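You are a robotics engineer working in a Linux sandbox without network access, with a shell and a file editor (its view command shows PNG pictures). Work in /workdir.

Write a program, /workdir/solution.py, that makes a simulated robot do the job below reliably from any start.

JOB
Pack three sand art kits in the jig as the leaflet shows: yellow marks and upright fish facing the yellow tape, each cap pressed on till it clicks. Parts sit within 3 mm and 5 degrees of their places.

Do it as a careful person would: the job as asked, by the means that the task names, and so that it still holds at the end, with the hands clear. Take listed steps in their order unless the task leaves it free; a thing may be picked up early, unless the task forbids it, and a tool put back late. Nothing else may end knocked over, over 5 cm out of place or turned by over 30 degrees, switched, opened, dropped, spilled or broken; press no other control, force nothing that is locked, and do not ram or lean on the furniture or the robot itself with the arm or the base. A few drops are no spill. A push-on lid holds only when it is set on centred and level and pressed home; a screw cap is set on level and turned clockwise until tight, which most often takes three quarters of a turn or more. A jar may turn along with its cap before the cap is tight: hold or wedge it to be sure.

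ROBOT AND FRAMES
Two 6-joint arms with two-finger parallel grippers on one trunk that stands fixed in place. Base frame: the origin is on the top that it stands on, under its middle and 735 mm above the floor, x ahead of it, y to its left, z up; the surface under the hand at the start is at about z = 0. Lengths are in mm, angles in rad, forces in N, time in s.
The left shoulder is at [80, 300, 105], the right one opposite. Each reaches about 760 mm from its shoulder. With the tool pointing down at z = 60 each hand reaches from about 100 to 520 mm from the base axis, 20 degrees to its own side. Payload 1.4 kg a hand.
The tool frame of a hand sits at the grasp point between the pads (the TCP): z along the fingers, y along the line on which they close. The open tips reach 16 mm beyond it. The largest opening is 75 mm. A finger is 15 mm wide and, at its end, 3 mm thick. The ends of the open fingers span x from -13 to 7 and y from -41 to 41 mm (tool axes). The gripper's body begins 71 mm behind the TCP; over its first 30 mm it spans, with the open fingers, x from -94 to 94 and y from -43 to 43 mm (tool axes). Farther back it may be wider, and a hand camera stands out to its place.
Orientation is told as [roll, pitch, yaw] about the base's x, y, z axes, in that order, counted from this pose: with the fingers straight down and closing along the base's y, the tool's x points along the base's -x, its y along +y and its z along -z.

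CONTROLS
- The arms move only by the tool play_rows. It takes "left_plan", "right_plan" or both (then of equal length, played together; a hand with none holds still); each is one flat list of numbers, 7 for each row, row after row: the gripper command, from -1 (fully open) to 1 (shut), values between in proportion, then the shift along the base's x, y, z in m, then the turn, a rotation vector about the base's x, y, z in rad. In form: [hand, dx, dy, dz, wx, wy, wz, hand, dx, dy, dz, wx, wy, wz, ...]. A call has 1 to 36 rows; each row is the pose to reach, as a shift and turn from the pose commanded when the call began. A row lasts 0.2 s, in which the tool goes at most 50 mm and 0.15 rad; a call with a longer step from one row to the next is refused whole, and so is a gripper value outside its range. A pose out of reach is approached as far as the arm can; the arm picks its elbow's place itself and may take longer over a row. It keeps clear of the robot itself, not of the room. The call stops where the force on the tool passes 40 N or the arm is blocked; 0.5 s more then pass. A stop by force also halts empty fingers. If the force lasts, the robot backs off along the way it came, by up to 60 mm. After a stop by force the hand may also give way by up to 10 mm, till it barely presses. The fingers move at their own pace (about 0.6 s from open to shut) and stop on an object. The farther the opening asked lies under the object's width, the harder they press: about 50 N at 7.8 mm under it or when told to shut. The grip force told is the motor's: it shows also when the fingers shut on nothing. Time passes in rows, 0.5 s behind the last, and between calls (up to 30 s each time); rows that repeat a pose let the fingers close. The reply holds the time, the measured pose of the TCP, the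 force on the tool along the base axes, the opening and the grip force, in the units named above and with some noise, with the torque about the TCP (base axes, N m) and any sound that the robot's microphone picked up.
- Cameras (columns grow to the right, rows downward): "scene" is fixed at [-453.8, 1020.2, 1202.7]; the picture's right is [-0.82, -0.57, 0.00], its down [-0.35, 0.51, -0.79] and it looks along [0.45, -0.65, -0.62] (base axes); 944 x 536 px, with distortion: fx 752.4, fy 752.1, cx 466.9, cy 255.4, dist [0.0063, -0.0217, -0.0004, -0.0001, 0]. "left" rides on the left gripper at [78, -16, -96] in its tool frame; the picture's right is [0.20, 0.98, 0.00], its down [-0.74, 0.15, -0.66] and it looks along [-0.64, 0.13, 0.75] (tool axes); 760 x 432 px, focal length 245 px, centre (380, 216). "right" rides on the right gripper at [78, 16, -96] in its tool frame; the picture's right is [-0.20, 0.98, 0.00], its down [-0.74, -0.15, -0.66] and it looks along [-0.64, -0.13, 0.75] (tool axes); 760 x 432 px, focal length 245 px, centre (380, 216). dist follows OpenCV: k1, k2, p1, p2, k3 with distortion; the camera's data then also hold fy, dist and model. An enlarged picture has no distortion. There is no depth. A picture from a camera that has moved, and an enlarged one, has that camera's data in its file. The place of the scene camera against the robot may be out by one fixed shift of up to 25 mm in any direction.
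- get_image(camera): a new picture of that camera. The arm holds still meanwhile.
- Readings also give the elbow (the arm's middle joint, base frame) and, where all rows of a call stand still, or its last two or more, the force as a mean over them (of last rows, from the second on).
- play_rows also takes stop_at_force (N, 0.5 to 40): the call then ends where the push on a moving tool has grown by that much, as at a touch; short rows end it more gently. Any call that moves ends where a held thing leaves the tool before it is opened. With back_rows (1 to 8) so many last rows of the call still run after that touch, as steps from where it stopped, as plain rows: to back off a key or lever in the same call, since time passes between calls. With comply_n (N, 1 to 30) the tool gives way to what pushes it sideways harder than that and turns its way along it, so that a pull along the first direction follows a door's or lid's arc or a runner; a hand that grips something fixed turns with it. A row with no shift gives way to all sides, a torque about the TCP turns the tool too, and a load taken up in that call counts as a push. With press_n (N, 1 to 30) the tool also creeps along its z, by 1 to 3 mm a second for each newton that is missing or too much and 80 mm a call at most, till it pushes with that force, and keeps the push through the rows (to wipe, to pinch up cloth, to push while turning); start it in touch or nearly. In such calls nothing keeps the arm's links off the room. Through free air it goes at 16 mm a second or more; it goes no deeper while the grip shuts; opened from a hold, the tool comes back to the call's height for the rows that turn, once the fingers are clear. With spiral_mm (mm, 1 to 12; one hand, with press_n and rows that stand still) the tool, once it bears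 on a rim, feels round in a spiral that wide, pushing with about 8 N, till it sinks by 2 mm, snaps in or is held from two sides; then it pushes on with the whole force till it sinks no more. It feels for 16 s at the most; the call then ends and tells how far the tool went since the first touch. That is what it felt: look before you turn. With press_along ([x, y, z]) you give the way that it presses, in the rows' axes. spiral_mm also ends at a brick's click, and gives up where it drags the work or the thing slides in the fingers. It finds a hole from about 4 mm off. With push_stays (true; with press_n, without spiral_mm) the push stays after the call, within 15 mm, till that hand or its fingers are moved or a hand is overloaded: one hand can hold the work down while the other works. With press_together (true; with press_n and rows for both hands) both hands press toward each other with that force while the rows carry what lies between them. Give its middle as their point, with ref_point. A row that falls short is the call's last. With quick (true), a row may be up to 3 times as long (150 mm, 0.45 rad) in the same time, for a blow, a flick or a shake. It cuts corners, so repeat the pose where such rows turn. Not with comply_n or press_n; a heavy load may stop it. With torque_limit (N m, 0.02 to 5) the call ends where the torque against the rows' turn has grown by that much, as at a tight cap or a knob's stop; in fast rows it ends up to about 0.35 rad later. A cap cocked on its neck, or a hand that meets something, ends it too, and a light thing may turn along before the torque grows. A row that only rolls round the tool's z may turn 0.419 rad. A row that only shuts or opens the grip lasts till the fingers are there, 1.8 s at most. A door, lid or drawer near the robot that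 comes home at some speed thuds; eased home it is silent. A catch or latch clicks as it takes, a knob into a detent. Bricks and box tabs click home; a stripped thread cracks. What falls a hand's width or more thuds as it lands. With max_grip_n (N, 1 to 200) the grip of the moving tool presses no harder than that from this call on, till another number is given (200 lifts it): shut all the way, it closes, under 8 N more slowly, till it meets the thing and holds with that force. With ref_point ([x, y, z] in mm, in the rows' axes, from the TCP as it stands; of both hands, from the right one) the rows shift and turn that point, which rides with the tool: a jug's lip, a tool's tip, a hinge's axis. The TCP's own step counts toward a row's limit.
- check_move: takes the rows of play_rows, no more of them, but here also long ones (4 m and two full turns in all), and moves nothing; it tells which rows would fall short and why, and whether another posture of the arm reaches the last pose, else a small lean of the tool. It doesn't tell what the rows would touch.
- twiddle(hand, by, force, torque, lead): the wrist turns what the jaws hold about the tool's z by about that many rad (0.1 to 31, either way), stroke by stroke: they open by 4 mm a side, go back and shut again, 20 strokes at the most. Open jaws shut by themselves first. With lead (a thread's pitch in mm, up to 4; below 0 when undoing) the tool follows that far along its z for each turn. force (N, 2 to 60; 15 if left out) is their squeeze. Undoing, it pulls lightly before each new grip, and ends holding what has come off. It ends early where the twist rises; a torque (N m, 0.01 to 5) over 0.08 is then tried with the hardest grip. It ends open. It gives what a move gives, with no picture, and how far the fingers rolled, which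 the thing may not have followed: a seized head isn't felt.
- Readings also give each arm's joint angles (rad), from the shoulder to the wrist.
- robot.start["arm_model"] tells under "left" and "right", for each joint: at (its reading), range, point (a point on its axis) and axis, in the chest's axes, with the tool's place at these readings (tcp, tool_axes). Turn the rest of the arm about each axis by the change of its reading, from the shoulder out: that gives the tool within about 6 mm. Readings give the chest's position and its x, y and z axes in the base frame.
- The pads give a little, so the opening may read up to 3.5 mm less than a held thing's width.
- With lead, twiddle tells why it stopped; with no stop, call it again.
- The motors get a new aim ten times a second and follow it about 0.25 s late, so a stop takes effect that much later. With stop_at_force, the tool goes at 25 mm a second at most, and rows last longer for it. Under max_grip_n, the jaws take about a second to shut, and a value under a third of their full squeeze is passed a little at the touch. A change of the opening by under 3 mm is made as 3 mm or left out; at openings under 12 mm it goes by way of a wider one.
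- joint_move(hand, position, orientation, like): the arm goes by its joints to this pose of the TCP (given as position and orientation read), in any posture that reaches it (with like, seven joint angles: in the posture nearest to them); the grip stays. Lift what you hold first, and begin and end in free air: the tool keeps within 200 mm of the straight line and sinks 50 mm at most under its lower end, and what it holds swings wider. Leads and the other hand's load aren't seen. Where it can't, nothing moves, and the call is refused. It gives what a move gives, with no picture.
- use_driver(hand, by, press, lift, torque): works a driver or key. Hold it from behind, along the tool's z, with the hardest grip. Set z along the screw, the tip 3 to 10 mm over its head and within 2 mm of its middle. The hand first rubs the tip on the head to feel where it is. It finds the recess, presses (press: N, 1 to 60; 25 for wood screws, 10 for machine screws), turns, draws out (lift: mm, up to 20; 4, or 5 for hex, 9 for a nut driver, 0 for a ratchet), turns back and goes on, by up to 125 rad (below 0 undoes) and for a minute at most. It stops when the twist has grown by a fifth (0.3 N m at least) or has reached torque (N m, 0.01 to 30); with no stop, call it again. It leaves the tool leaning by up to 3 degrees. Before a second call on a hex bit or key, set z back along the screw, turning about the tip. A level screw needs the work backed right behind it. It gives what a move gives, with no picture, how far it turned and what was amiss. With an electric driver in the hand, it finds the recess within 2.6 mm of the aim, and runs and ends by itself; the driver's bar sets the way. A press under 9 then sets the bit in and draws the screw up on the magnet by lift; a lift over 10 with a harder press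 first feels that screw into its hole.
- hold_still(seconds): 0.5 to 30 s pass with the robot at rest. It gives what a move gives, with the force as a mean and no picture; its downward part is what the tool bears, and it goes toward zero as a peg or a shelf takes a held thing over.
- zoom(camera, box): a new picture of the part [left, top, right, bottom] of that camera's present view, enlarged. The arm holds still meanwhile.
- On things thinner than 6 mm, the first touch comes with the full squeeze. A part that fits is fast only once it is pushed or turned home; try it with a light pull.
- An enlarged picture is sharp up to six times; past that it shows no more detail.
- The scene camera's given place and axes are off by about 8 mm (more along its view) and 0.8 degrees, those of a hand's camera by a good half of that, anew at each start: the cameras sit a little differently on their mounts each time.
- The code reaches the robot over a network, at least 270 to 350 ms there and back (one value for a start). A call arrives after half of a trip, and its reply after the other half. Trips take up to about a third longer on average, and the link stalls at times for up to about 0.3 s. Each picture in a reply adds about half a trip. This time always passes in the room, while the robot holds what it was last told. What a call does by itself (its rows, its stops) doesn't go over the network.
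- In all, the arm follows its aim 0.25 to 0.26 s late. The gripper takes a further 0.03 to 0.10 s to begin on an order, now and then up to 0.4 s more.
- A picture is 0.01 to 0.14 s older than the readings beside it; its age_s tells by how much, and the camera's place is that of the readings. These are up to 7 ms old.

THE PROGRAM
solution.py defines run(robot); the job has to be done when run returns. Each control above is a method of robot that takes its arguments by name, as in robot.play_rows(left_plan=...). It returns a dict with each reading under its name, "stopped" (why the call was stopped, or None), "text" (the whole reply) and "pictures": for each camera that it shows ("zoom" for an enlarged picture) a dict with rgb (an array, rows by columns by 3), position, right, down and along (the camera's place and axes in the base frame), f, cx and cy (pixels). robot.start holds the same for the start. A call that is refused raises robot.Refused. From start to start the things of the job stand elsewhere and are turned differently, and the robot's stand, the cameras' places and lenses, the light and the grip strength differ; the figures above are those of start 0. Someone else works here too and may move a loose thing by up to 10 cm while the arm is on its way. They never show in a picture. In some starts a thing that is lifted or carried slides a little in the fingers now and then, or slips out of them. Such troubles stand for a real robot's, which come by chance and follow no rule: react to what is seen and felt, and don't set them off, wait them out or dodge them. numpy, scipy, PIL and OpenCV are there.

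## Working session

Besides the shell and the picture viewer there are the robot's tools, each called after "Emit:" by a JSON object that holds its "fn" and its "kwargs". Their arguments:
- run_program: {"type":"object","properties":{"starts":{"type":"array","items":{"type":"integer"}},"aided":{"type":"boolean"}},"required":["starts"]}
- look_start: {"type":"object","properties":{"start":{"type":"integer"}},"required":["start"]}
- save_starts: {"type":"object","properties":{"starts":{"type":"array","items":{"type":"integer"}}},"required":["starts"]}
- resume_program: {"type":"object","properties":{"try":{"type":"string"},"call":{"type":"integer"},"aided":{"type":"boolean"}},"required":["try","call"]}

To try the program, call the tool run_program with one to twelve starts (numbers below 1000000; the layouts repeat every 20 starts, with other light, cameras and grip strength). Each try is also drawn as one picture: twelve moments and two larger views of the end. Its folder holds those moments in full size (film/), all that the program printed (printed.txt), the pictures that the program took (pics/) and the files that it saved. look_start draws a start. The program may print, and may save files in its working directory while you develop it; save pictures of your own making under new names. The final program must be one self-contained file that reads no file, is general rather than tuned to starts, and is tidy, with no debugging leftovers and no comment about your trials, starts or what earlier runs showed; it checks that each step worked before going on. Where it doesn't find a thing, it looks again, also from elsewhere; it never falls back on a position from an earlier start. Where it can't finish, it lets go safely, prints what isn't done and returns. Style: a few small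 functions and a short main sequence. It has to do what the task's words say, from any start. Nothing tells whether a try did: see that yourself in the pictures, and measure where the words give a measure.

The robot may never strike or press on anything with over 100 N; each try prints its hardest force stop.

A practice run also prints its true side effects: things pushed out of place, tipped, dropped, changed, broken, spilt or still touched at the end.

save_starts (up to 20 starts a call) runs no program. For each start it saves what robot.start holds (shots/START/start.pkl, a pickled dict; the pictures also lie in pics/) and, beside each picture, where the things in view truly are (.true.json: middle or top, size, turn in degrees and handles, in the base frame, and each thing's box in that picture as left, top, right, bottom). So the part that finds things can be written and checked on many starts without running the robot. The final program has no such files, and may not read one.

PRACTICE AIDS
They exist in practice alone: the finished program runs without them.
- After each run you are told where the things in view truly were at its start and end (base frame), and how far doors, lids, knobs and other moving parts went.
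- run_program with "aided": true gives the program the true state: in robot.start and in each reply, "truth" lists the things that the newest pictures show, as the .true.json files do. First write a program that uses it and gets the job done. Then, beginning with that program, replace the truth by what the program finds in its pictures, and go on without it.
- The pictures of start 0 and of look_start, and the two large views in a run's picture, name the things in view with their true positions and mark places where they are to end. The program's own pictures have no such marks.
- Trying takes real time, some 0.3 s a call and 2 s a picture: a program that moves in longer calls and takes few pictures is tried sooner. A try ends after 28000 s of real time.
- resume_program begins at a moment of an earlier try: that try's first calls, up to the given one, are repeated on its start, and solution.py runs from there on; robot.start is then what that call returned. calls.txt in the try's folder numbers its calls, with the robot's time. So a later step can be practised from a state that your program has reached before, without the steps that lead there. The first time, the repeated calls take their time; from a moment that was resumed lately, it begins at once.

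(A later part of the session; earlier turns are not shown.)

```bash
cd /workdir && wc -l src/*.py && cat src/a_head.py src/b_shapes.py
```

```text
   75 src/a_head.py
  117 src/b_shapes.py
  227 src/c_vision.py
   42 src/d_kinematics.py
  136 src/e_belief.py
  103 src/f_room.py
  158 src/g_plan.py
  163 src/h_arm.py
  147 src/i_cell.py
   96 src/j_survey.py
  342 src/k_act.py
 1606 total
"""Packs three sand art kits in the jig, in the order of the leaflet.

Lengths are in mm.  A pose is a 4x4 matrix.  A part's own frame stands in the middle of its foot:
x to the right as seen from its front, y to its back, z up.
"""
import contextlib
import functools
import itertools
from collections import namedtuple

import cv2
import numpy as np
from scipy.optimize import linear_sum_assignment
from scipy.spatial.transform import Rotation

RNG = np.random.default_rng(0)


class Setback(Exception):
    """A step didn't work; the robot takes stock and plans anew."""


# ---------------------------------------------------------------- poses

def shift(x=0.0, y=0.0, z=0.0):
    step = np.stack(np.broadcast_arrays(x, y, z), -1)
    pose = np.tile(np.eye(4), step.shape[:-1] + (1, 1))
    pose[..., :3, 3] = step
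    return pose


def turn(axis, degrees):
    pose = np.eye(4)
    pose[:3, :3] = Rotation.from_euler(axis, degrees, degrees=True).as_matrix()
    return pose


def twist(step):
    """The poses for steps of the form [x, y, z, rotation vector]."""
    step = np.asarray(step, float)
    pose = np.zeros(step.shape[:-1] + (4, 4))
    pose[..., :3, :3] = Rotation.from_rotvec(step[..., 3:].reshape(-1, 3)).as_matrix().reshape(step.shape[:-1] + (3, 3))
    pose[..., :3, 3], pose[..., 3, 3] = step[..., :3], 1
    return pose


def untwist(pose):
    return np.concatenate([pose[..., :3, 3], Rotation.from_matrix(pose[..., :3, :3]).as_rotvec()], -1)


def inv(pose):
    return np.linalg.inv(pose)


def dot(a, b):
    return (a * b).sum(-1)


def apply(pose, points):
    return points @ np.swapaxes(pose[..., :3, :3], -1, -2) + pose[..., None, :3, 3]


def separation(a, b, lever=70):
    """How far poses are apart; a turn counts as it moves the end of a lever."""
    return np.linalg.norm(untwist(inv(a) @ b) * np.repeat((1, lever), 3), axis=-1)


def spread(frame, mm=1.0, degrees=np.degrees(1)):
    """Six columns: steps of these sizes along and about the axes of a frame."""
    axes, origin = frame[:3, :3], frame[:3, 3]
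    steps = np.block([[axes, np.cross(origin, axes.T).T], [np.zeros((3, 3)), axes]])
    return steps * np.r_[np.ones(3) * mm, np.ones(3) * np.radians(degrees)]


HERE, NOWHERE, DOWN, UP = np.eye(4), shift(z=-9000), turn('y', 180), np.array([0.0, 0.0, 1.0])


# ---------------------------------------------------------------- shapes

COLOURS = dict(table=(165, 178, 170), brown=(160, 139, 103), pit=(104, 87, 64), tape=(216, 228, 138),
               wood=(174, 162, 128), bar=(158, 136, 104), white=(195, 204, 195), hole=(150, 153, 142),
               red=(196, 94, 96), label=(219, 212, 140), fish=(227, 236, 159), card=(188, 196, 185),
               stick=(239, 228, 183), blister=(201, 209, 199), black=(85, 88, 85))
OPPONENT = np.array([[0.09, 0.09, 0.09], [1, -1, 0], [0.32, 0.32, -0.64]], np.float32).T


class Shape:
    """A thing's faces, each a quadrilateral with a paint, marks along their edges, and the boxes
    (x0, x1, y0, y1, z0, z1) that it fills."""

    def __init__(self, faces, boxes=None):
        self.faces, self.quads = faces, np.array([quad for quad, _ in faces], float)
        self.paint = np.array([paint for _, paint in faces])
        self.boxes = np.reshape(boxes or np.c_[self.quads.min((0, 1)), self.quads.max((0, 1))], (-1, 3, 2))
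        self.bounds = np.c_[self.boxes.min((0, 2)), self.boxes.max((0, 2))]
        ends = {tuple(sorted([tuple(a), tuple(b)])) for quad in self.quads.round(3)
                for a, b in zip(quad, np.roll(quad, 1, 0)) if (a != b).any()}
        marks, steps = [], []
        for a, b in np.array(sorted(ends)):
            count = int(np.linalg.norm(b - a) / 0.6) + 1
            marks.append(a + np.outer(np.arange(count) + 0.5, b - a) / count)
            steps.append(np.tile((b - a) / count, (count, 1)))
        self.marks, self.steps = np.concatenate(marks), np.concatenate(steps)

    def carrying(self, riders):
        return Shape(self.faces + [face for shape, pose in riders for face in placed(shape.faces, pose)]) if riders else self


def ring(x0, x1, y0, y1, z):
    return np.array([[x0, y0, z], [x1, y0, z], [x1, y1, z], [x0, y1, z]], float)


def loft(low, high, paints):
    """The faces between two rings; of a box, these are its front, right, back and left."""
    paints = itertools.cycle(paints.split())
    return [([low[i - 1], low[i], high[i], high[i - 1]], next(paints)) for i in np.roll(range(len(low)), -1)]


def block(x0, x1, y0, y1, z0, z1, paint, sides=None):
    low, high = ring(x0, x1, y0, y1, z0), ring(x0, x1, y0, y1, z1)
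    return loft(low, high, sides or paint) + [(high, paint), (low[::-1], paint)]


def hollow(x, y, length, width, top, depth, bevel, paint, inside):
    """An opening in a top face, with a bevelled mouth."""
    mouth, neck, floor = [ring(x - length / 2 - b, x + length / 2 + b, y - width / 2 - b, y + width / 2 + b, z)
                          for b, z in ((bevel, top), (0, top - bevel), (0, top - depth))]
    return ([(mouth, 'opening'), (floor, inside)] + loft(floor[::-1], neck[::-1], inside)
            + (loft(neck[::-1], mouth[::-1], paint) if bevel else []))


def window(length, height, y, z, depth):
    """A clear pane in a front face: the walls behind it show, but what lies beyond them can't be foretold."""
    mouth, floor, *walls = placed(hollow(0, z, length, height, -y, depth, 0, 'white', 'white'), turn('x', 90))
    return [mouth, (floor[0], 'clear'), *walls]


def sticker(x0, x1, y, z0, z1, paint):
    """A patch on a front face."""
    return [([[x0, y, z0], [x1, y, z0], [x1, y, z1], [x0, y, z1]], paint)]


def rod(radius, length, paint):
    angles = np.arange(12) * np.pi / 6
    low = np.c_[radius * np.cos(angles), radius * np.sin(angles), np.zeros(12)]
    high = low + (0, 0, length)
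    fans = [[0, i, i + 1, i + 2] for i in range(1, 11, 2)]
    return loft(low, high, paint) + [(high[fan], paint) for fan in fans] + [(low[fan[::-1]], paint) for fan in fans]


def placed(faces, pose):
    return [(apply(pose, np.array(quad, float)), paint) for quad, paint in faces]


ROWS = (-80, 0, 80)
POCKETS = (-110, 0, 110)
JIG = Shape(block(-167.5, 167.5, -40, 40, 0, 40, 'brown') + sticker(-65.4, 65.4, -40.05, 9.8, 30.6, 'label')
            + [(ring(-160.4, 160.4, -37.15, -24.95, 40.05), 'tape')]
            + [face for x in POCKETS for face in hollow(x, 0, 95.1, 19.95, 40, 29.5, 2.25, 'brown', 'pit')])
RACK = Shape(block(-105, 105, -115, 115, 0, 8.5, 'wood')
             + [face for y in ROWS for face in block(-100, 100, y - 11, y + 11, 8.5, 33.5, 'bar')
                + hollow(-50, y, 88.9, 4.8, 33.5, 21, 0, 'bar', 'pit') + hollow(33, y, 28.9, 8.5, 33.5, 21, 0, 'bar', 'pit')],
             [(-105, 105, -115, 115, 0, 8.5)] + [(-100, 100, y - 11, y + 11, 0, 33.5) for y in ROWS])
TRAY = Shape(block(-114.5, 114.5, -114.5, 114.5, 0, 9, 'wood')
             + [face for y in ROWS for face in block(4, 112, y - 17, y + 17, 9, 25, 'bar')
                + hollow(58, y, 97, 22.4, 25, 14, 0, 'bar', 'pit')],
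             [(-114.5, 114.5, -114.5, 114.5, 0, 9)] + [(4, 112, y - 17, y + 17, 0, 25) for y in ROWS])
CASE = Shape(block(-47, 47, -9.5, 9.5, 0, 89.1, 'white')
             + [face for yaw in (0, 180) for face in placed(window(90, 87, -9.5, 45.5, 19), turn('z', yaw))]
             + block(-49, 49, -11.35, 11.35, 89.1, 93.6, 'white') + sticker(-30, 30, -11.4, 89.4, 93.3, 'tape')
             + block(-47, 47, -9.6, 9.6, 93.6, 108, 'white') + hollow(0, 5.6, 87.6, 3.8, 108, 14, 0.7, 'white', 'hole')
             + hollow(-22, -2.73, 28.7, 9.3, 108, 14, 0.7, 'white', 'hole')
             + hollow(28.05, -2.71, 8.3, 9.3, 108, 14, 0.7, 'white', 'hole'))
BOARD = Shape(block(-42.5, 42.5, -1, 1, 0, 117, 'white', 'fish white card white'))
STRIP = Shape(block(-12.5, 12.5, 2.2, 3, 0, 110, 'card') + block(-10, 10, -3, 2.2, 3, 107, 'blister'),
              [(-12.5, 12.5, -3, 3, 0, 110)])
STICK = Shape(rod(3, 112, 'stick'))
CAP = Shape(block(-49.5, 49.5, -12, 12, 0, 32.5, 'red') + block(-18, 18, -1.3, 1.3, 32.5, 47.5, 'red')
            + [face for yaw in (0, 180) for face in placed(sticker(-35.1, 35.1, -12.1, 4.9, 27, 'label'), turn('z', yaw))],
            [(-49.5, 49.5, -12, 12, 0, 32.5), (-18, 18, -1.3, 1.3, 0, 47.5)])
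LINK = Shape(block(-38, 38, -38, 38, -30, 290, 'clear'))


@functools.cache
def fingers(gap):
    """The gripper in its tool frame, as the hand's camera sees it."""
    rings = [np.array([[far, 0, z], [near, 0, z], [near, thick, z], [far, min(thick, 4), z]]) for z, near, far, thick
             in ((-63, 7.5, -75, 25), (-45, 7.5, -48.9, 20.05), (-10.6, 7.15, -26.2, 6.33), (16, 6.05, -6.25, 2.66))]
    faces = placed(loft(*rings[:2], 'clear') + loft(*rings[1:3], 'black') + loft(*rings[2:], 'black')
                   + [(rings[3], 'black')], shift(y=gap / 2))
    return Shape(faces + [(quad[::-1] * (1, -1, 1), paint) for quad, paint in faces]
                 + block(-94, 15, -43, 43, -100, -63, 'clear') + block(-80, -8, -36, 36, -260, -100, 'clear'))
```

```bash
cd /workdir && cat src/c_vision.py
```

```text
# ---------------------------------------------------------------- seeing

FAINT = 0.12    # where the tone changes by less, shading decides which side of an edge is the brighter
Fit = namedtuple('Fit', 'merit count share pose weight pull')


class View:
    """A picture and the pose of its camera."""

    def __init__(self, picture, camera=None):
        self.camera, self.pose = camera, np.eye(4)
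        axes = np.stack([picture['right'], picture['down'], picture['along']], 1)
        self.pose[:3, :3], self.pose[:3, 3] = Rotation.from_matrix(axes).as_matrix(), picture['position']
        self.f, self.centre = picture['f'], np.array([picture['cx'], picture['cy']]) - 0.5
        self.rgb = picture['rgb'].astype(np.float32)
        self.size = np.array(self.rgb.shape[1::-1])
        self.blurs = {}

    def pixels(self, points):
        """Where points, given in the camera's frame, lie in the picture."""
        return points[..., :2] / np.maximum(points[..., 2:], 1.0) * self.f + self.centre

    def rays(self, pixels):
        return np.c_[(pixels - self.centre) / self.f, np.ones(len(pixels))]

    def shows(self, points):
        pixels = self.pixels(points)
        return (points[..., 2] > 15) & np.all((pixels > 3) & (pixels < self.size - 4), -1)

    def sample(self, pixels, blur, feature=np.asarray):
        if (blur, feature) not in self.blurs:
            self.blurs[blur, feature] = feature(cv2.GaussianBlur(self.rgb, (0, 0), blur))
        return cv2.remap(self.blurs[blur, feature], pixels.astype(np.float32), None, cv2.INTER_LINEAR,
                         borderMode=cv2.BORDER_REPLICATE)


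def tone(rgb):
    """Brightness and two hues, whose differences depend on neither exposure nor colour cast.
    Brightness counts for little, as shadows change it."""
    return np.log(rgb + np.float32(12)) @ OPPONENT


def slant(rgb):
    """Cosine and sine of twice the angle at which an edge runs, whichever of its sides is brighter."""
    down, right = np.gradient(np.log(rgb + np.float32(12)), axis=(0, 1))
    xx, yy, xy = dot(right, right), dot(down, down), dot(right, down)
    grain = np.float32(4 * np.median(xx + yy) + 0.012 ** 2)
    return cv2.merge([xx - yy, 2 * xy]) / (xx + yy + grain)[..., None]


class Backdrop:
    """What a camera should see round some rays, of things that stand on the table."""

    def __init__(self, things, camera, rays, margin):
        quads = np.concatenate([apply(inv(camera) @ pose, shape.quads) for shape, pose in things])
        paint = np.concatenate([shape.paint for shape, _ in things])
        normal = np.cross(quads[:, 2] - quads[:, 0], quads[:, 3] - quads[:, 1])
        normal /= np.linalg.norm(normal, axis=1, keepdims=True)
        offset = dot(normal, quads[:, 0])
        seen = (offset < 0) & (quads[..., 2].max(1) > 0)
        seen &= (quads[..., :2] > quads[..., 2:] * (rays[:, :2].min(0) - margin)).any(1).all(1)
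        seen &= (quads[..., :2] < quads[..., 2:] * (rays[:, :2].max(0) + margin)).any(1).all(1)
        self.sides = np.cross(np.roll(quads, -1, 1), quads)[seen].transpose(1, 2, 0).astype(np.float32)
        self.normal, self.offset = normal[seen].astype(np.float32), offset[seen].astype(np.float32)
        self.opening = paint[seen] == 'opening'
        light = np.where(paint[seen] == 'black', 1, 0.79 + 0.21 * np.maximum(normal[seen] @ camera[2, :3], 0))
        colours = np.array([COLOURS.get(name, (np.nan,) * 3) for name in paint[seen]]).reshape(-1, 3)
        self.tones = tone(np.vstack([colours * light[:, None], COLOURS['table']]))

    def cast(self, rays):
        """The depth and the tone that each ray meets; the tone is NaN where it can't be foretold."""
        rays = rays.astype(np.float32)
        within = np.all([rays @ side >= 0 for side in self.sides], 0)
        depth = np.where(within, self.offset / np.minimum(rays @ self.normal.T, -1e-9), np.inf)
        for column in np.flatnonzero(self.opening):
            rows = np.flatnonzero(within[:, column])
            level = depth[rows, column, None]
            depth[rows] = np.where((depth[rows] > level - 0.01) & (depth[rows] < level + 0.01), np.inf, depth[rows])
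        depth = np.c_[depth, np.full(len(rays), 1e9)]
        return depth.min(1), self.tones[depth.argmin(1)]


def in_sight(view, shape, pose, others):
    """The share of a thing that is in the picture and not behind other things."""
    points = apply(inv(view.pose) @ pose, shape.marks[::len(shape.marks) // 200 + 1])
    rays = view.rays(view.pixels(points))
    return (view.shows(points) & (Backdrop(others, view.pose, rays, 0).cast(rays)[0] > points[:, 2] - 8)).mean()


def outline(view, shape, pose, others, reach, count):
    """Points on a thing's visible edges: their places in its frame, the normals in the picture and
    the change of tone between `reach` pixels to either side."""
    local = inv(view.pose) @ pose
    points = apply(local, shape.marks)
    pixels = view.pixels(points)
    step = view.pixels(points + shape.steps @ local[:3, :3].T) - pixels
    length = (np.linalg.norm(step, axis=1) + 1e-9) * view.shows(points)
    pitch = max(3.0, length.sum() / (8 * count))
    chosen = np.flatnonzero(np.diff(np.floor(np.cumsum(length) / pitch), prepend=0))
    if not len(chosen):
        return np.zeros((0, 3)), np.zeros((0, 2)), np.zeros((0, 3))
    rays = view.rays(pixels[chosen])
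    backdrop = Backdrop([(shape, pose)] + others, view.pose, rays, (reach + 3) / view.f)
    chosen = chosen[backdrop.cast(rays)[0] > points[chosen, 2] - 0.3]
    normal = step[chosen, ::-1] * (-1, 1) / length[chosen, None]
    ahead, behind, *wide = [backdrop.cast(view.rays(pixels[chosen] + normal * r))[1]
                            for r in (reach, -reach, reach + 3, -reach - 3)]
    change = ahead - behind
    useful = np.flatnonzero((np.linalg.norm(change, axis=1) > 0.025) & np.isfinite(sum(wide)[:, 0]))
    useful = useful[np.unique(np.linspace(0, len(useful) - 1, min(count, len(useful))).astype(int))]
    return shape.marks[chosen[useful]], normal[useful], change[useful].astype(np.float32)


def agreement(view, poses, edges, reach):
    """For each pose, from -1 to 1, how well the picture shows the outline there."""
    marks, normal, change = edges
    if len(marks) < 8:
        return np.zeros(len(poses))
    local = (inv(view.pose) @ poses).astype(np.float32)
    x, y, z = [local[:, row] @ np.c_[marks, np.ones(len(marks))].T.astype(np.float32) for row in range(3)]
    scale = np.float32(view.f) / np.maximum(z, 1)
    pixels = cv2.merge([x * scale, y * scale])
    ahead, behind = [view.sample(pixels + np.float32(view.centre + normal * r), reach / 2, tone) for r in (reach, -reach)]
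    seen = cv2.split(ahead - behind)
    size = dot(change, change)
    match = 2 * sum(a * b for a, b in zip(seen, change.T)) / (sum(a * a for a in seen) + size + 0.001)
    across, down = normal.T.astype(np.float32)
    cos, sin = cv2.split(view.sample(pixels + np.float32(view.centre), reach / 2, slant))
    match = np.where(size < FAINT ** 2, cos * (across ** 2 - down ** 2) + sin * 2 * across * down, match)
    weight = np.clip(size, 0.02, 0.03)
    return match @ weight / weight.sum()


def search(view, shape, guess, others, doubt):
    """Narrows a cloud of poses round a guess down to the one that fits the picture best."""
    marks = outline(view, shape, guess, others, 2, 60)[0]
    if len(marks) < 8:
        return guess
    cloud = RNG.normal(size=(3000, doubt.shape[1]))
    moved = view.pixels(apply(inv(view.pose) @ guess @ twist(cloud[:200] @ doubt.T), marks))
    width = np.median(np.linalg.norm(moved - np.median(moved, 0), axis=2))
    extent = np.ptp(np.median(moved, 0), axis=0).max()
    reach, best = 2.0 ** np.clip(np.round(np.log2(min(width / 3, extent / 16) + 1e-6)), 1, 4), guess
    while reach >= 2:
        edges = outline(view, shape, best, others, reach, 130)
        for _ in range(3):
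            poses = guess @ twist(cloud @ doubt.T)
            score = agreement(view, poses, edges, reach) - 0.003 * dot(cloud, cloud)
            order = np.argsort(-score)[:40]
            best, elite = poses[order[0]], cloud[order]
            pick = RNG.integers(40, size=(3, 700))
            cloud = np.vstack([elite, elite[pick[0]] + RNG.uniform(0, 0.7, (700, 1)) * (elite[pick[1]] - elite[pick[2]])
                               + RNG.normal(size=(700, cloud.shape[1])) * 0.25 * reach / max(width, reach)])
        reach /= 2
    return best


def edge_offsets(view, pose, edges):
    """For each outline point: how it moves across the edge with the pose, and the places and
    strengths of the like edges that the picture shows near it."""
    marks, normal, change = edges
    local = inv(view.pose) @ pose
    pixels = view.pixels(apply(local, marks))
    moved = view.pixels(apply(local @ twist(np.diag([1e-2] * 3 + [1e-4] * 3)), marks)) - pixels
    slope = np.einsum('knc,nc->nk', moved, normal) / ([1e-2] * 3 + [1e-4] * 3)
    across = np.arange(-7, 7.1, 0.5)
    line = pixels[:, None] + across[:, None] * normal[:, None]
    profile = sum(view.sample(line + k * normal[:, None, ::-1] * (-1, 1), 0.8) for k in (-2, 0, 2)) / 3
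    rise = np.gradient(profile, 0.5, axis=1) / (profile.mean(1, keepdims=True) + 12) @ OPPONENT
    size = np.linalg.norm(change, axis=1, keepdims=True)
    rise = np.maximum(np.einsum('nsc,nc->ns', rise, change / size), 0.7 * abs(rise[..., 0]) * (size < FAINT))
    before, here, after = rise[:, :-2], rise[:, 1:-1], rise[:, 2:]
    peak = (here > before) & (here >= after) & (here > 0.002)
    place = across[1:-1] + 0.25 * (after - before) / np.maximum(2 * here - before - after, 1e-6)
    return slope, np.where(peak, place, 99), np.where(peak, here ** 2 / (here ** 2 + 0.012 ** 2 + (0.1 * size) ** 2), 0)


def refine(view, shape, guess, pose, others, doubt):
    """Fits a thing's edges to a fraction of a pixel, weighed against the guess and its doubt.  Also gives
    what the picture alone tells of the step from the guess: an information matrix and vector."""
    prior = inv(doubt @ doubt.T + np.diag([1e-6] * 3 + [1e-10] * 3))
    weight, pull = np.zeros((6, 6)), np.zeros(6)
    for widths in ((2.5, 2, 1.5, 1.2), (1.5, 1.2, 1, 0.8, 0.8)):
        edges = outline(view, shape, pose, others, 1, 400)
        if not len(edges[0]):
            break
        slope, place, strength = edge_offsets(view, pose, edges)
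        away, step = untwist(inv(guess) @ pose), np.zeros(6)
        for width in np.repeat(widths, 2):
            share = strength * np.exp(-0.5 * ((place - (slope @ step)[:, None]) / width) ** 2)
            total = share.sum(1) + 1e-9
            aim, trust = (share * place).sum(1) / total, total / (total + 0.15) / 2.5 ** 2
            weight, pull = slope.T * trust @ slope, slope.T @ (trust * (aim + slope @ away))
            step = np.linalg.solve(weight + prior, pull) - away
        pose = pose @ twist(step)
    return pose, weight, pull


def fit(view, shape, riders, guess, others, doubt, tries):
    """A thing's pose in a picture, with the things that ride on it as a help."""
    whole, fits = shape.carrying(riders), []
    while len(fits) < tries and not any(found.merit > 0.7 for found in fits):
        start = search(view, whole, guess, others, doubt)
        carried = [(rider, start @ local) for rider, local in riders]
        pose, weight, pull = refine(view, shape, guess, start, others + carried, doubt)
        edges = outline(view, whole, pose, others, 2, 300)
        merit = agreement(view, pose[None], edges, 2)[0] * min(len(edges[0]) / 90, 1)
        fits.append(Fit(merit, len(edges[0]), in_sight(view, whole, pose, others), pose, weight, pull))
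    return max(fits, key=lambda found: found.merit)


def hunt(view, shape, rests, area, vacant):
    """The likeliest poses of a thing that lies at some vacant place in an area (x0, x1, y0, y1), turned any way."""
    size, found = np.ptp(shape.bounds, axis=1).max(), []
    xs, ys = [np.arange(low + (high - low) % size / 2, high + 1, size) for low, high in np.reshape(area, (2, 2))]
    cloud = twist(RNG.uniform(-0.5, 0.5, (2500, 6)) * (size, size, 0, 0, 0, np.radians(30)))
    for x, y, yaw, rest in itertools.product(xs, ys, range(0, 360, 30), rests):
        middle = apply(inv(view.pose), np.array([[x, y, 0]]))
        if view.shows(middle)[0]:
            reach = max(2, round(size / 30 * view.f / middle[0, 2]))
            local = turn('z', yaw) @ rest
            poses = shift(x, y) @ cloud @ local
            scores = agreement(view, poses, outline(view, shape, shift(x, y) @ local, [], reach, 50), reach) * vacant(poses)
            found.append((scores.max(), poses[scores.argmax()]))
    return [pose for _, pose in sorted(found, key=lambda pair: -pair[0])[:10]]
```

```bash
cd /workdir && cat src/d_kinematics.py src/e_belief.py src/f_room.py
```

```text
# ---------------------------------------------------------------- kinematics

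UPPER_ARM, FOREARM, ELBOW_BEND = 264.0, 252.25, 1.811
LOWER = np.array([-2.58, -1.536, 0.35, -1.536, -1.536, -2.059])
UPPER = np.array([2.58, 2.059, 3.054, 1.536, 1.536, 2.059])


def forward(base, joints):
    """The tool's pose for joint angles, and each joint's place and axis."""
    swing, shoulder, elbow, wrist, side, roll = np.moveaxis(joints, -1, 0)[..., None]
    out = np.concatenate([np.cos(swing), np.sin(swing), 0 * swing], -1)
    across = np.cross(UP, out)
    rise, pitch = ELBOW_BEND - shoulder - elbow, np.pi - shoulder - elbow - wrist
    link, zero = out * np.sin(pitch) - UP * np.cos(pitch), -out * np.cos(pitch) - UP * np.sin(pitch)
    z = link * np.cos(side) + across * np.sin(side)
    x = zero * np.cos(roll) + np.cross(z, zero) * np.sin(roll)
    places = np.cumsum([base + 0 * out, 20 * out, UPPER_ARM * (out * np.sin(shoulder) + UP * np.cos(shoulder)),
                        FOREARM * (out * np.cos(rise) + UP * np.sin(rise)), 74 * link, 40 * z], 0)
    pose = np.zeros(out.shape[:-1] + (4, 4))
    pose[..., :3, :], pose[..., 3, 3] = np.stack([x, np.cross(z, x), z, places[4] + 44 * x + 166.4 * z], -1), 1
    axes = [UP + 0 * out, across, across, across, np.cross(link, across), z]
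    return pose, np.moveaxis(places, 0, -2), np.stack(axes, -2)


def inverse(base, pose):
    """The joint angles for a pose of the tool, and how far (rad) the arm then is from being stretched."""
    x, z = pose[..., :3, 0], pose[..., :3, 2]
    centre = pose[..., :3, 3] - 44 * x - 166.4 * z - base
    swing = np.arctan2(centre[..., 1], centre[..., 0])
    out = np.stack([np.cos(swing), np.sin(swing), 0 * swing], -1)
    pitch, side = np.arctan2(dot(z, out), -z[..., 2]), np.arcsin(np.clip(dot(z, np.cross(UP, out)), -1, 1))
    far, high = dot(centre, out) - 20 - 74 * np.sin(pitch), centre[..., 2] + 74 * np.cos(pitch)
    span = np.hypot(far, high)
    bend = np.arccos(np.clip((span ** 2 - UPPER_ARM ** 2 - FOREARM ** 2) / (2 * UPPER_ARM * FOREARM), -1, 1))
    shoulder = np.arctan2(far, high) - np.arctan2(FOREARM * np.sin(bend), UPPER_ARM + FOREARM * np.cos(bend))
    elbow = bend + ELBOW_BEND - np.pi / 2
    zero = -out * np.cos(pitch)[..., None] - UP * np.sin(pitch)[..., None]
    roll = np.arctan2(dot(x, np.cross(z, zero)), dot(x, zero))
    joints = np.stack([swing, shoulder, elbow, np.pi - pitch - shoulder - elbow, side, roll], -1)
    return joints, (UPPER_ARM + FOREARM - span) / 200


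# ---------------------------------------------------------------- what is where

class Belief:
    """One Kalman filter over the poses of all frames: things, arms and cameras."""

    def __init__(self):
        self.frames, self.cov = [], np.zeros((0, 0))

    def slope(self, thing, viewer):
        """How a frame, as seen from another, moves along its own axes with each unknown."""
        slope = np.zeros((6, len(self.cov)))
        for frame, sign in ((thing, 1), (viewer, -1)):
            while frame:
                slope[:, frame.index] += sign * frame.screws()
                frame = frame.parent
        return spread(inv(thing.world())) @ slope

    def doubt(self, thing, viewer):
        slope = self.slope(thing, viewer)
        return np.linalg.cholesky(slope @ self.cov @ slope.T + np.diag([1e-4] * 3 + [1e-8] * 3))

    def learn(self, thing, viewer, found):
        """Takes in a fit, and tells by how many standard deviations it was off the belief.
        However sharp the picture, it is trusted to 0.25 mm and 0.2 degrees at best."""
        slope = self.slope(thing, viewer)
        shared = self.cov @ slope.T
        scatter = slope @ shared + spread(HERE, 0.25, 0.2) ** 2
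        gain = inv(np.eye(6) + found.weight @ scatter)
        self.cov = self.cov - shared @ gain @ found.weight @ shared.T
        self.cov = (self.cov + self.cov.T) / 2
        pull = gain @ found.pull
        for frame in self.frames:
            frame.nudge(shared[frame.index] @ pull)
        return np.sqrt(pull @ scatter @ pull)


class Frame:
    """A pose on a parent frame, with six unknowns in the belief."""

    def __init__(self, belief, parent, local, doubt):
        self.belief, self.index = belief, slice(len(belief.cov), len(belief.cov) + 6)
        belief.frames.append(self)
        belief.cov = np.pad(belief.cov, (0, 6))
        self.first = parent, local, doubt
        self.put(*self.first)

    def put(self, parent, local, doubt):
        self.parent, self.local = parent, local
        self.belief.cov[self.index] = self.belief.cov[:, self.index] = 0
        self.loosen(doubt)

    def loosen(self, doubt):
        self.belief.cov[self.index, self.index] += doubt @ doubt.T

    def fade(self, keep, doubt):
        """Lets an error that doesn't last give way to a new one."""
        self.local = twist(untwist(self.local) * keep)
        self.belief.cov[self.index] *= keep
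        self.belief.cov[:, self.index] *= keep
        self.loosen(doubt * np.sqrt(1 - keep ** 2))

    def rides(self, frame):
        return self.parent is frame or bool(self.parent and self.parent.rides(frame))

    def world(self):
        return self.parent.world() @ self.local if self.parent else self.local

    def screws(self):
        return spread(self.world())

    def nudge(self, step):
        self.local = self.local @ twist(step)


class Joints(Frame):
    """An arm's six joints; in place of a pose, `local` holds the errors of their readings."""

    def __init__(self, belief, base):
        self.read = np.zeros(6)
        super().__init__(belief, base, np.zeros(6), np.diag(np.radians([1.5, 1.5, 1.5, 2.5, 2.5, 3])))

    def origin(self):
        return self.parent.local[:3, 3]

    def world(self):
        return forward(self.origin(), self.read + self.local)[0]

    def screws(self):
        _, places, axes = forward(self.origin(), self.read + self.local)
        return np.r_[np.cross(places, axes).T, axes.T]

    def nudge(self, step):
        self.local = self.local + step


class Thing(Frame):
    """A frame with a shape.  A part must rise by `depth` to come free; it has a `seat` once it is put in,
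    and is `home` once it is known to be all the way down.  A thing with a `heading` may be moved, but not turned round."""

    def __init__(self, belief, shape, parent, local, doubt, depth=0):
        self.shape, self.depth, self.seat, self.home, self.last, self.heading = shape, depth, None, False, None, np.zeros(3)
        super().__init__(belief, parent, local, doubt)

    def settle(self, seat):
        self.put(seat.parent, seat.local, spread(HERE, (0.6, 0.6, 0.8), (1, 0.6, 0.6)))
        self.seat, self.depth = seat, seat.depth

    def proud(self):
        """How far the part stands above its seat."""
        return self.local[2, 3] - self.seat.local[2, 3]

    def lose(self):
        """Forgets all but where the thing was last."""
        self.last, self.seat = self.last if self.lost() else self.world(), None
        self.put(None, NOWHERE, np.zeros((6, 6)))

    def lost(self):
        return self.world()[2, 3] < NOWHERE[2, 3] / 2


class Camera(Frame):
    def __init__(self, belief, robot, name, parent, mount, doubt):
        self.robot, self.name, self.lens = robot, name, View(robot.start['pictures'][name])
        super().__init__(belief, parent, inv(mount) @ self.lens.pose, doubt)

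    def picture(self, points=None):
        """A new view; with points, it is enlarged round them."""
        if points is None:
            return View(self.robot.get_image(camera=self.name)['pictures'][self.name], self)
        pixels, size = self.lens.pixels(apply(inv(self.world()), points)), self.lens.size
        half = size / 2 * np.clip(((np.ptp(pixels, axis=0) + 25) / size).max(), 0.25, 0.8)
        middle = np.clip((pixels.min(0) + pixels.max(0)) / 2, half, size - half)
        box = np.r_[middle - half, middle + half].round().astype(int).tolist()
        return View(self.robot.zoom(camera=self.name, box=box)['pictures']['zoom'], self)


# ---------------------------------------------------------------- keeping clear

FINGER_BALLS = np.array([(x, radius, z, radius) for z, radius, row in (
    (13, 3, (-3.5, 3)), (7, 3.2, (-9.5, -3, 3.5)), (0, 4, (-14, -5, 3)), (-9, 5, (-20, -9, 2)), (-20, 6.5, (-27, -13, 1)),
    (-33, 8.5, (-33, -16, -1)), (-48, 11, (-44, -23, -2)), (-68, 13, (-84, -58, -30, 3))) for x in row], float)
BODY_BALLS = np.array([(x, y, -81, 16) for x in (-82, -56, -28, 0) for y in (-28, 0, 28)]
                      + [(-44, 0, z, 34) for z in (-115, -145, -175)], float)
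CAMERA_BALLS = np.array([(83, 15, -102, 19), (58, 11, -112, 11), (36, 7, -118, 11), (12, 3, -124, 11)], float)
HAND_BOXES = np.reshape([(-12, 7, -1, 1, 6, 16), (-22, 7, -4, 4, -6, 6), (-35, 8, -11, 11, -24, -6),
                         (-52, 8, -20, 20, -48, -24), (-96, 16, -26, 26, -98, -48), (-78, -10, -8, 8, -250, -98),
                         (-10, 100, -12, 12, -135, -85)], (-1, 3, 2))
LINK_RADII = np.array([45, 42, 42, 42, 42, 42, 60, 38])
BULK = len(LINK_RADII) + len(CAMERA_BALLS) + len(BODY_BALLS)


def hand_boxes(gap):
    return HAND_BOXES + np.outer((0, 1, 0), (-1, 1)) * (gap / 2 + 3)


def hand_balls(side, gap):
    """The gripper and its camera as balls (x, y, z, radius) in the tool frame; the fingers come last."""
    finger = FINGER_BALLS + (0, gap / 2, 0, 0)
    return np.vstack([CAMERA_BALLS * (1, -side, 1, 1), BODY_BALLS, finger, finger * (1, -1, 1, 1)])


def part_balls(shape, local):
    """A held part as balls in the tool frame."""
    radius = shape.bounds[1, 1]
    grid = itertools.product(*[np.linspace(low + radius, high - radius, int((high - low) / 18) + 1)
                               for low, high in shape.bounds])
    return np.array([(*point, radius) for point in apply(local, np.array(list(grid)))])


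def arm_balls(base, joints, balls):
    """For each posture, the middles and radii of balls that cover the cranked forearm, the wrist
    and what the tool carries.  The first BULK of them leave out the fingers."""
    tool, places, axes = forward(base, joints)
    elbow, wrist, last = np.moveaxis(places[..., 2:5, :], -2, 0)
    crank = elbow + 0.23 * np.cross(wrist - elbow, axes[..., 1, :])
    motor = wrist + 40 * axes[..., 4, :] + 0.3 * (last - wrist)
    links = np.stack([elbow, *np.linspace(crank, wrist, 5), motor, last], -2)
    return np.concatenate([links, apply(tool, balls[:, :3])], -2), np.r_[LINK_RADII, balls[:, 3]]


class Obstacles:
    """Some boxes, each set with its pose, and some balls."""

    def __init__(self, things, balls=np.zeros((0, 4))):
        things = things + [(balls[:, :3, None] + (0, 0), HERE)]
        boxes = np.concatenate([boxes for boxes, _ in things])
        poses = np.concatenate([np.tile(pose, (len(boxes), 1, 1)) for boxes, pose in things])
        self.radii = np.r_[np.zeros(len(boxes) - len(balls)), balls[:, 3]].astype(np.float32)
        self.half = (np.ptp(boxes, axis=2) / 2).astype(np.float32)
        self.into = inv(poses @ shift(*boxes.mean(2).T)).astype(np.float32)

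    def distance(self, points):
        """How far each point is from the nearest of them; below zero, it's inside."""
        flat = points.reshape(-1, 3).T.astype(np.float32)
        nearest = np.full(flat.shape[1], np.inf, np.float32)
        for into, half, radius in zip(self.into, self.half, self.radii):
            out = abs(into[:3, :3] @ flat + into[:3, 3:]) - half[:, None]
            nearest = np.minimum(nearest, np.sqrt((np.maximum(out, 0) ** 2).sum(0)) + np.minimum(out.max(0), 0) - radius)
        return nearest.reshape(points.shape[:-1])

    def clearance(self, arm, joints, balls):
        """For each posture, the least room round the arm and the balls that its tool carries."""
        places = forward(arm.joints.origin(), joints)[1]
        points, radii = arm_balls(arm.joints.origin(), joints, balls)
        room = np.minimum(self.distance(points), points[..., 2]) - radii
        upper = (places[:, 2:3] - places[:, 1:2]) / UPPER_ARM
        offset = points[:, len(LINK_RADII):] - places[:, 1:2]
        own = np.linalg.norm(offset - upper * np.clip(dot(offset, upper), 0, UPPER_ARM)[..., None], axis=2)
        ahead = dot(places[:, 4] - places[:, 0], places[:, 1] - places[:, 0]) / 20
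        return np.min([room.min(1), (own - balls[:, 3] - 42).min(1), ahead - 30], 0)


def find_way(start, goal, free):
    """Postures that lead from start to goal and are all free, found by growing a tree from each end."""
    def line(a, b):
        return np.linspace(a, b, int(abs(b - a).max() / 0.03) + 2)

    def grow(tree, aim):
        path = min(tree, key=lambda path: np.linalg.norm((path[-1] - aim) * (2, 2, 2, 1, 1, 1)))
        steps = line(path[-1], aim)
        good = free(steps)
        tree.append(np.vstack([path, steps if good.all() else steps[:good.argmin() * 3 // 4]]))
        return tree[-1]

    trees, aim = [[start[None]], [goal[None]]], goal
    for attempt in range(600):
        ours = grow(trees[attempt % 2], aim)
        theirs = grow(trees[1 - attempt % 2], ours[-1])
        if np.allclose(ours[-1], theirs[-1]):
            way = np.vstack([ours, theirs[::-1]])[::1 - 2 * (attempt % 2)]
            for _ in range(60 if attempt else 0):
                a, b = np.sort(RNG.integers(-5, len(way) + 5, 2)).clip(0, len(way) - 1)
                if a < b and free(line(way[a], way[b])).all():
                    way = np.vstack([way[:a], line(way[a], way[b]), way[b + 1:]])
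            return way
        aim = np.clip(start + (goal - start) * RNG.random() + RNG.normal(size=6) * 0.7, LOWER + 0.1, UPPER - 0.1)
    raise Setback('no free way')
```

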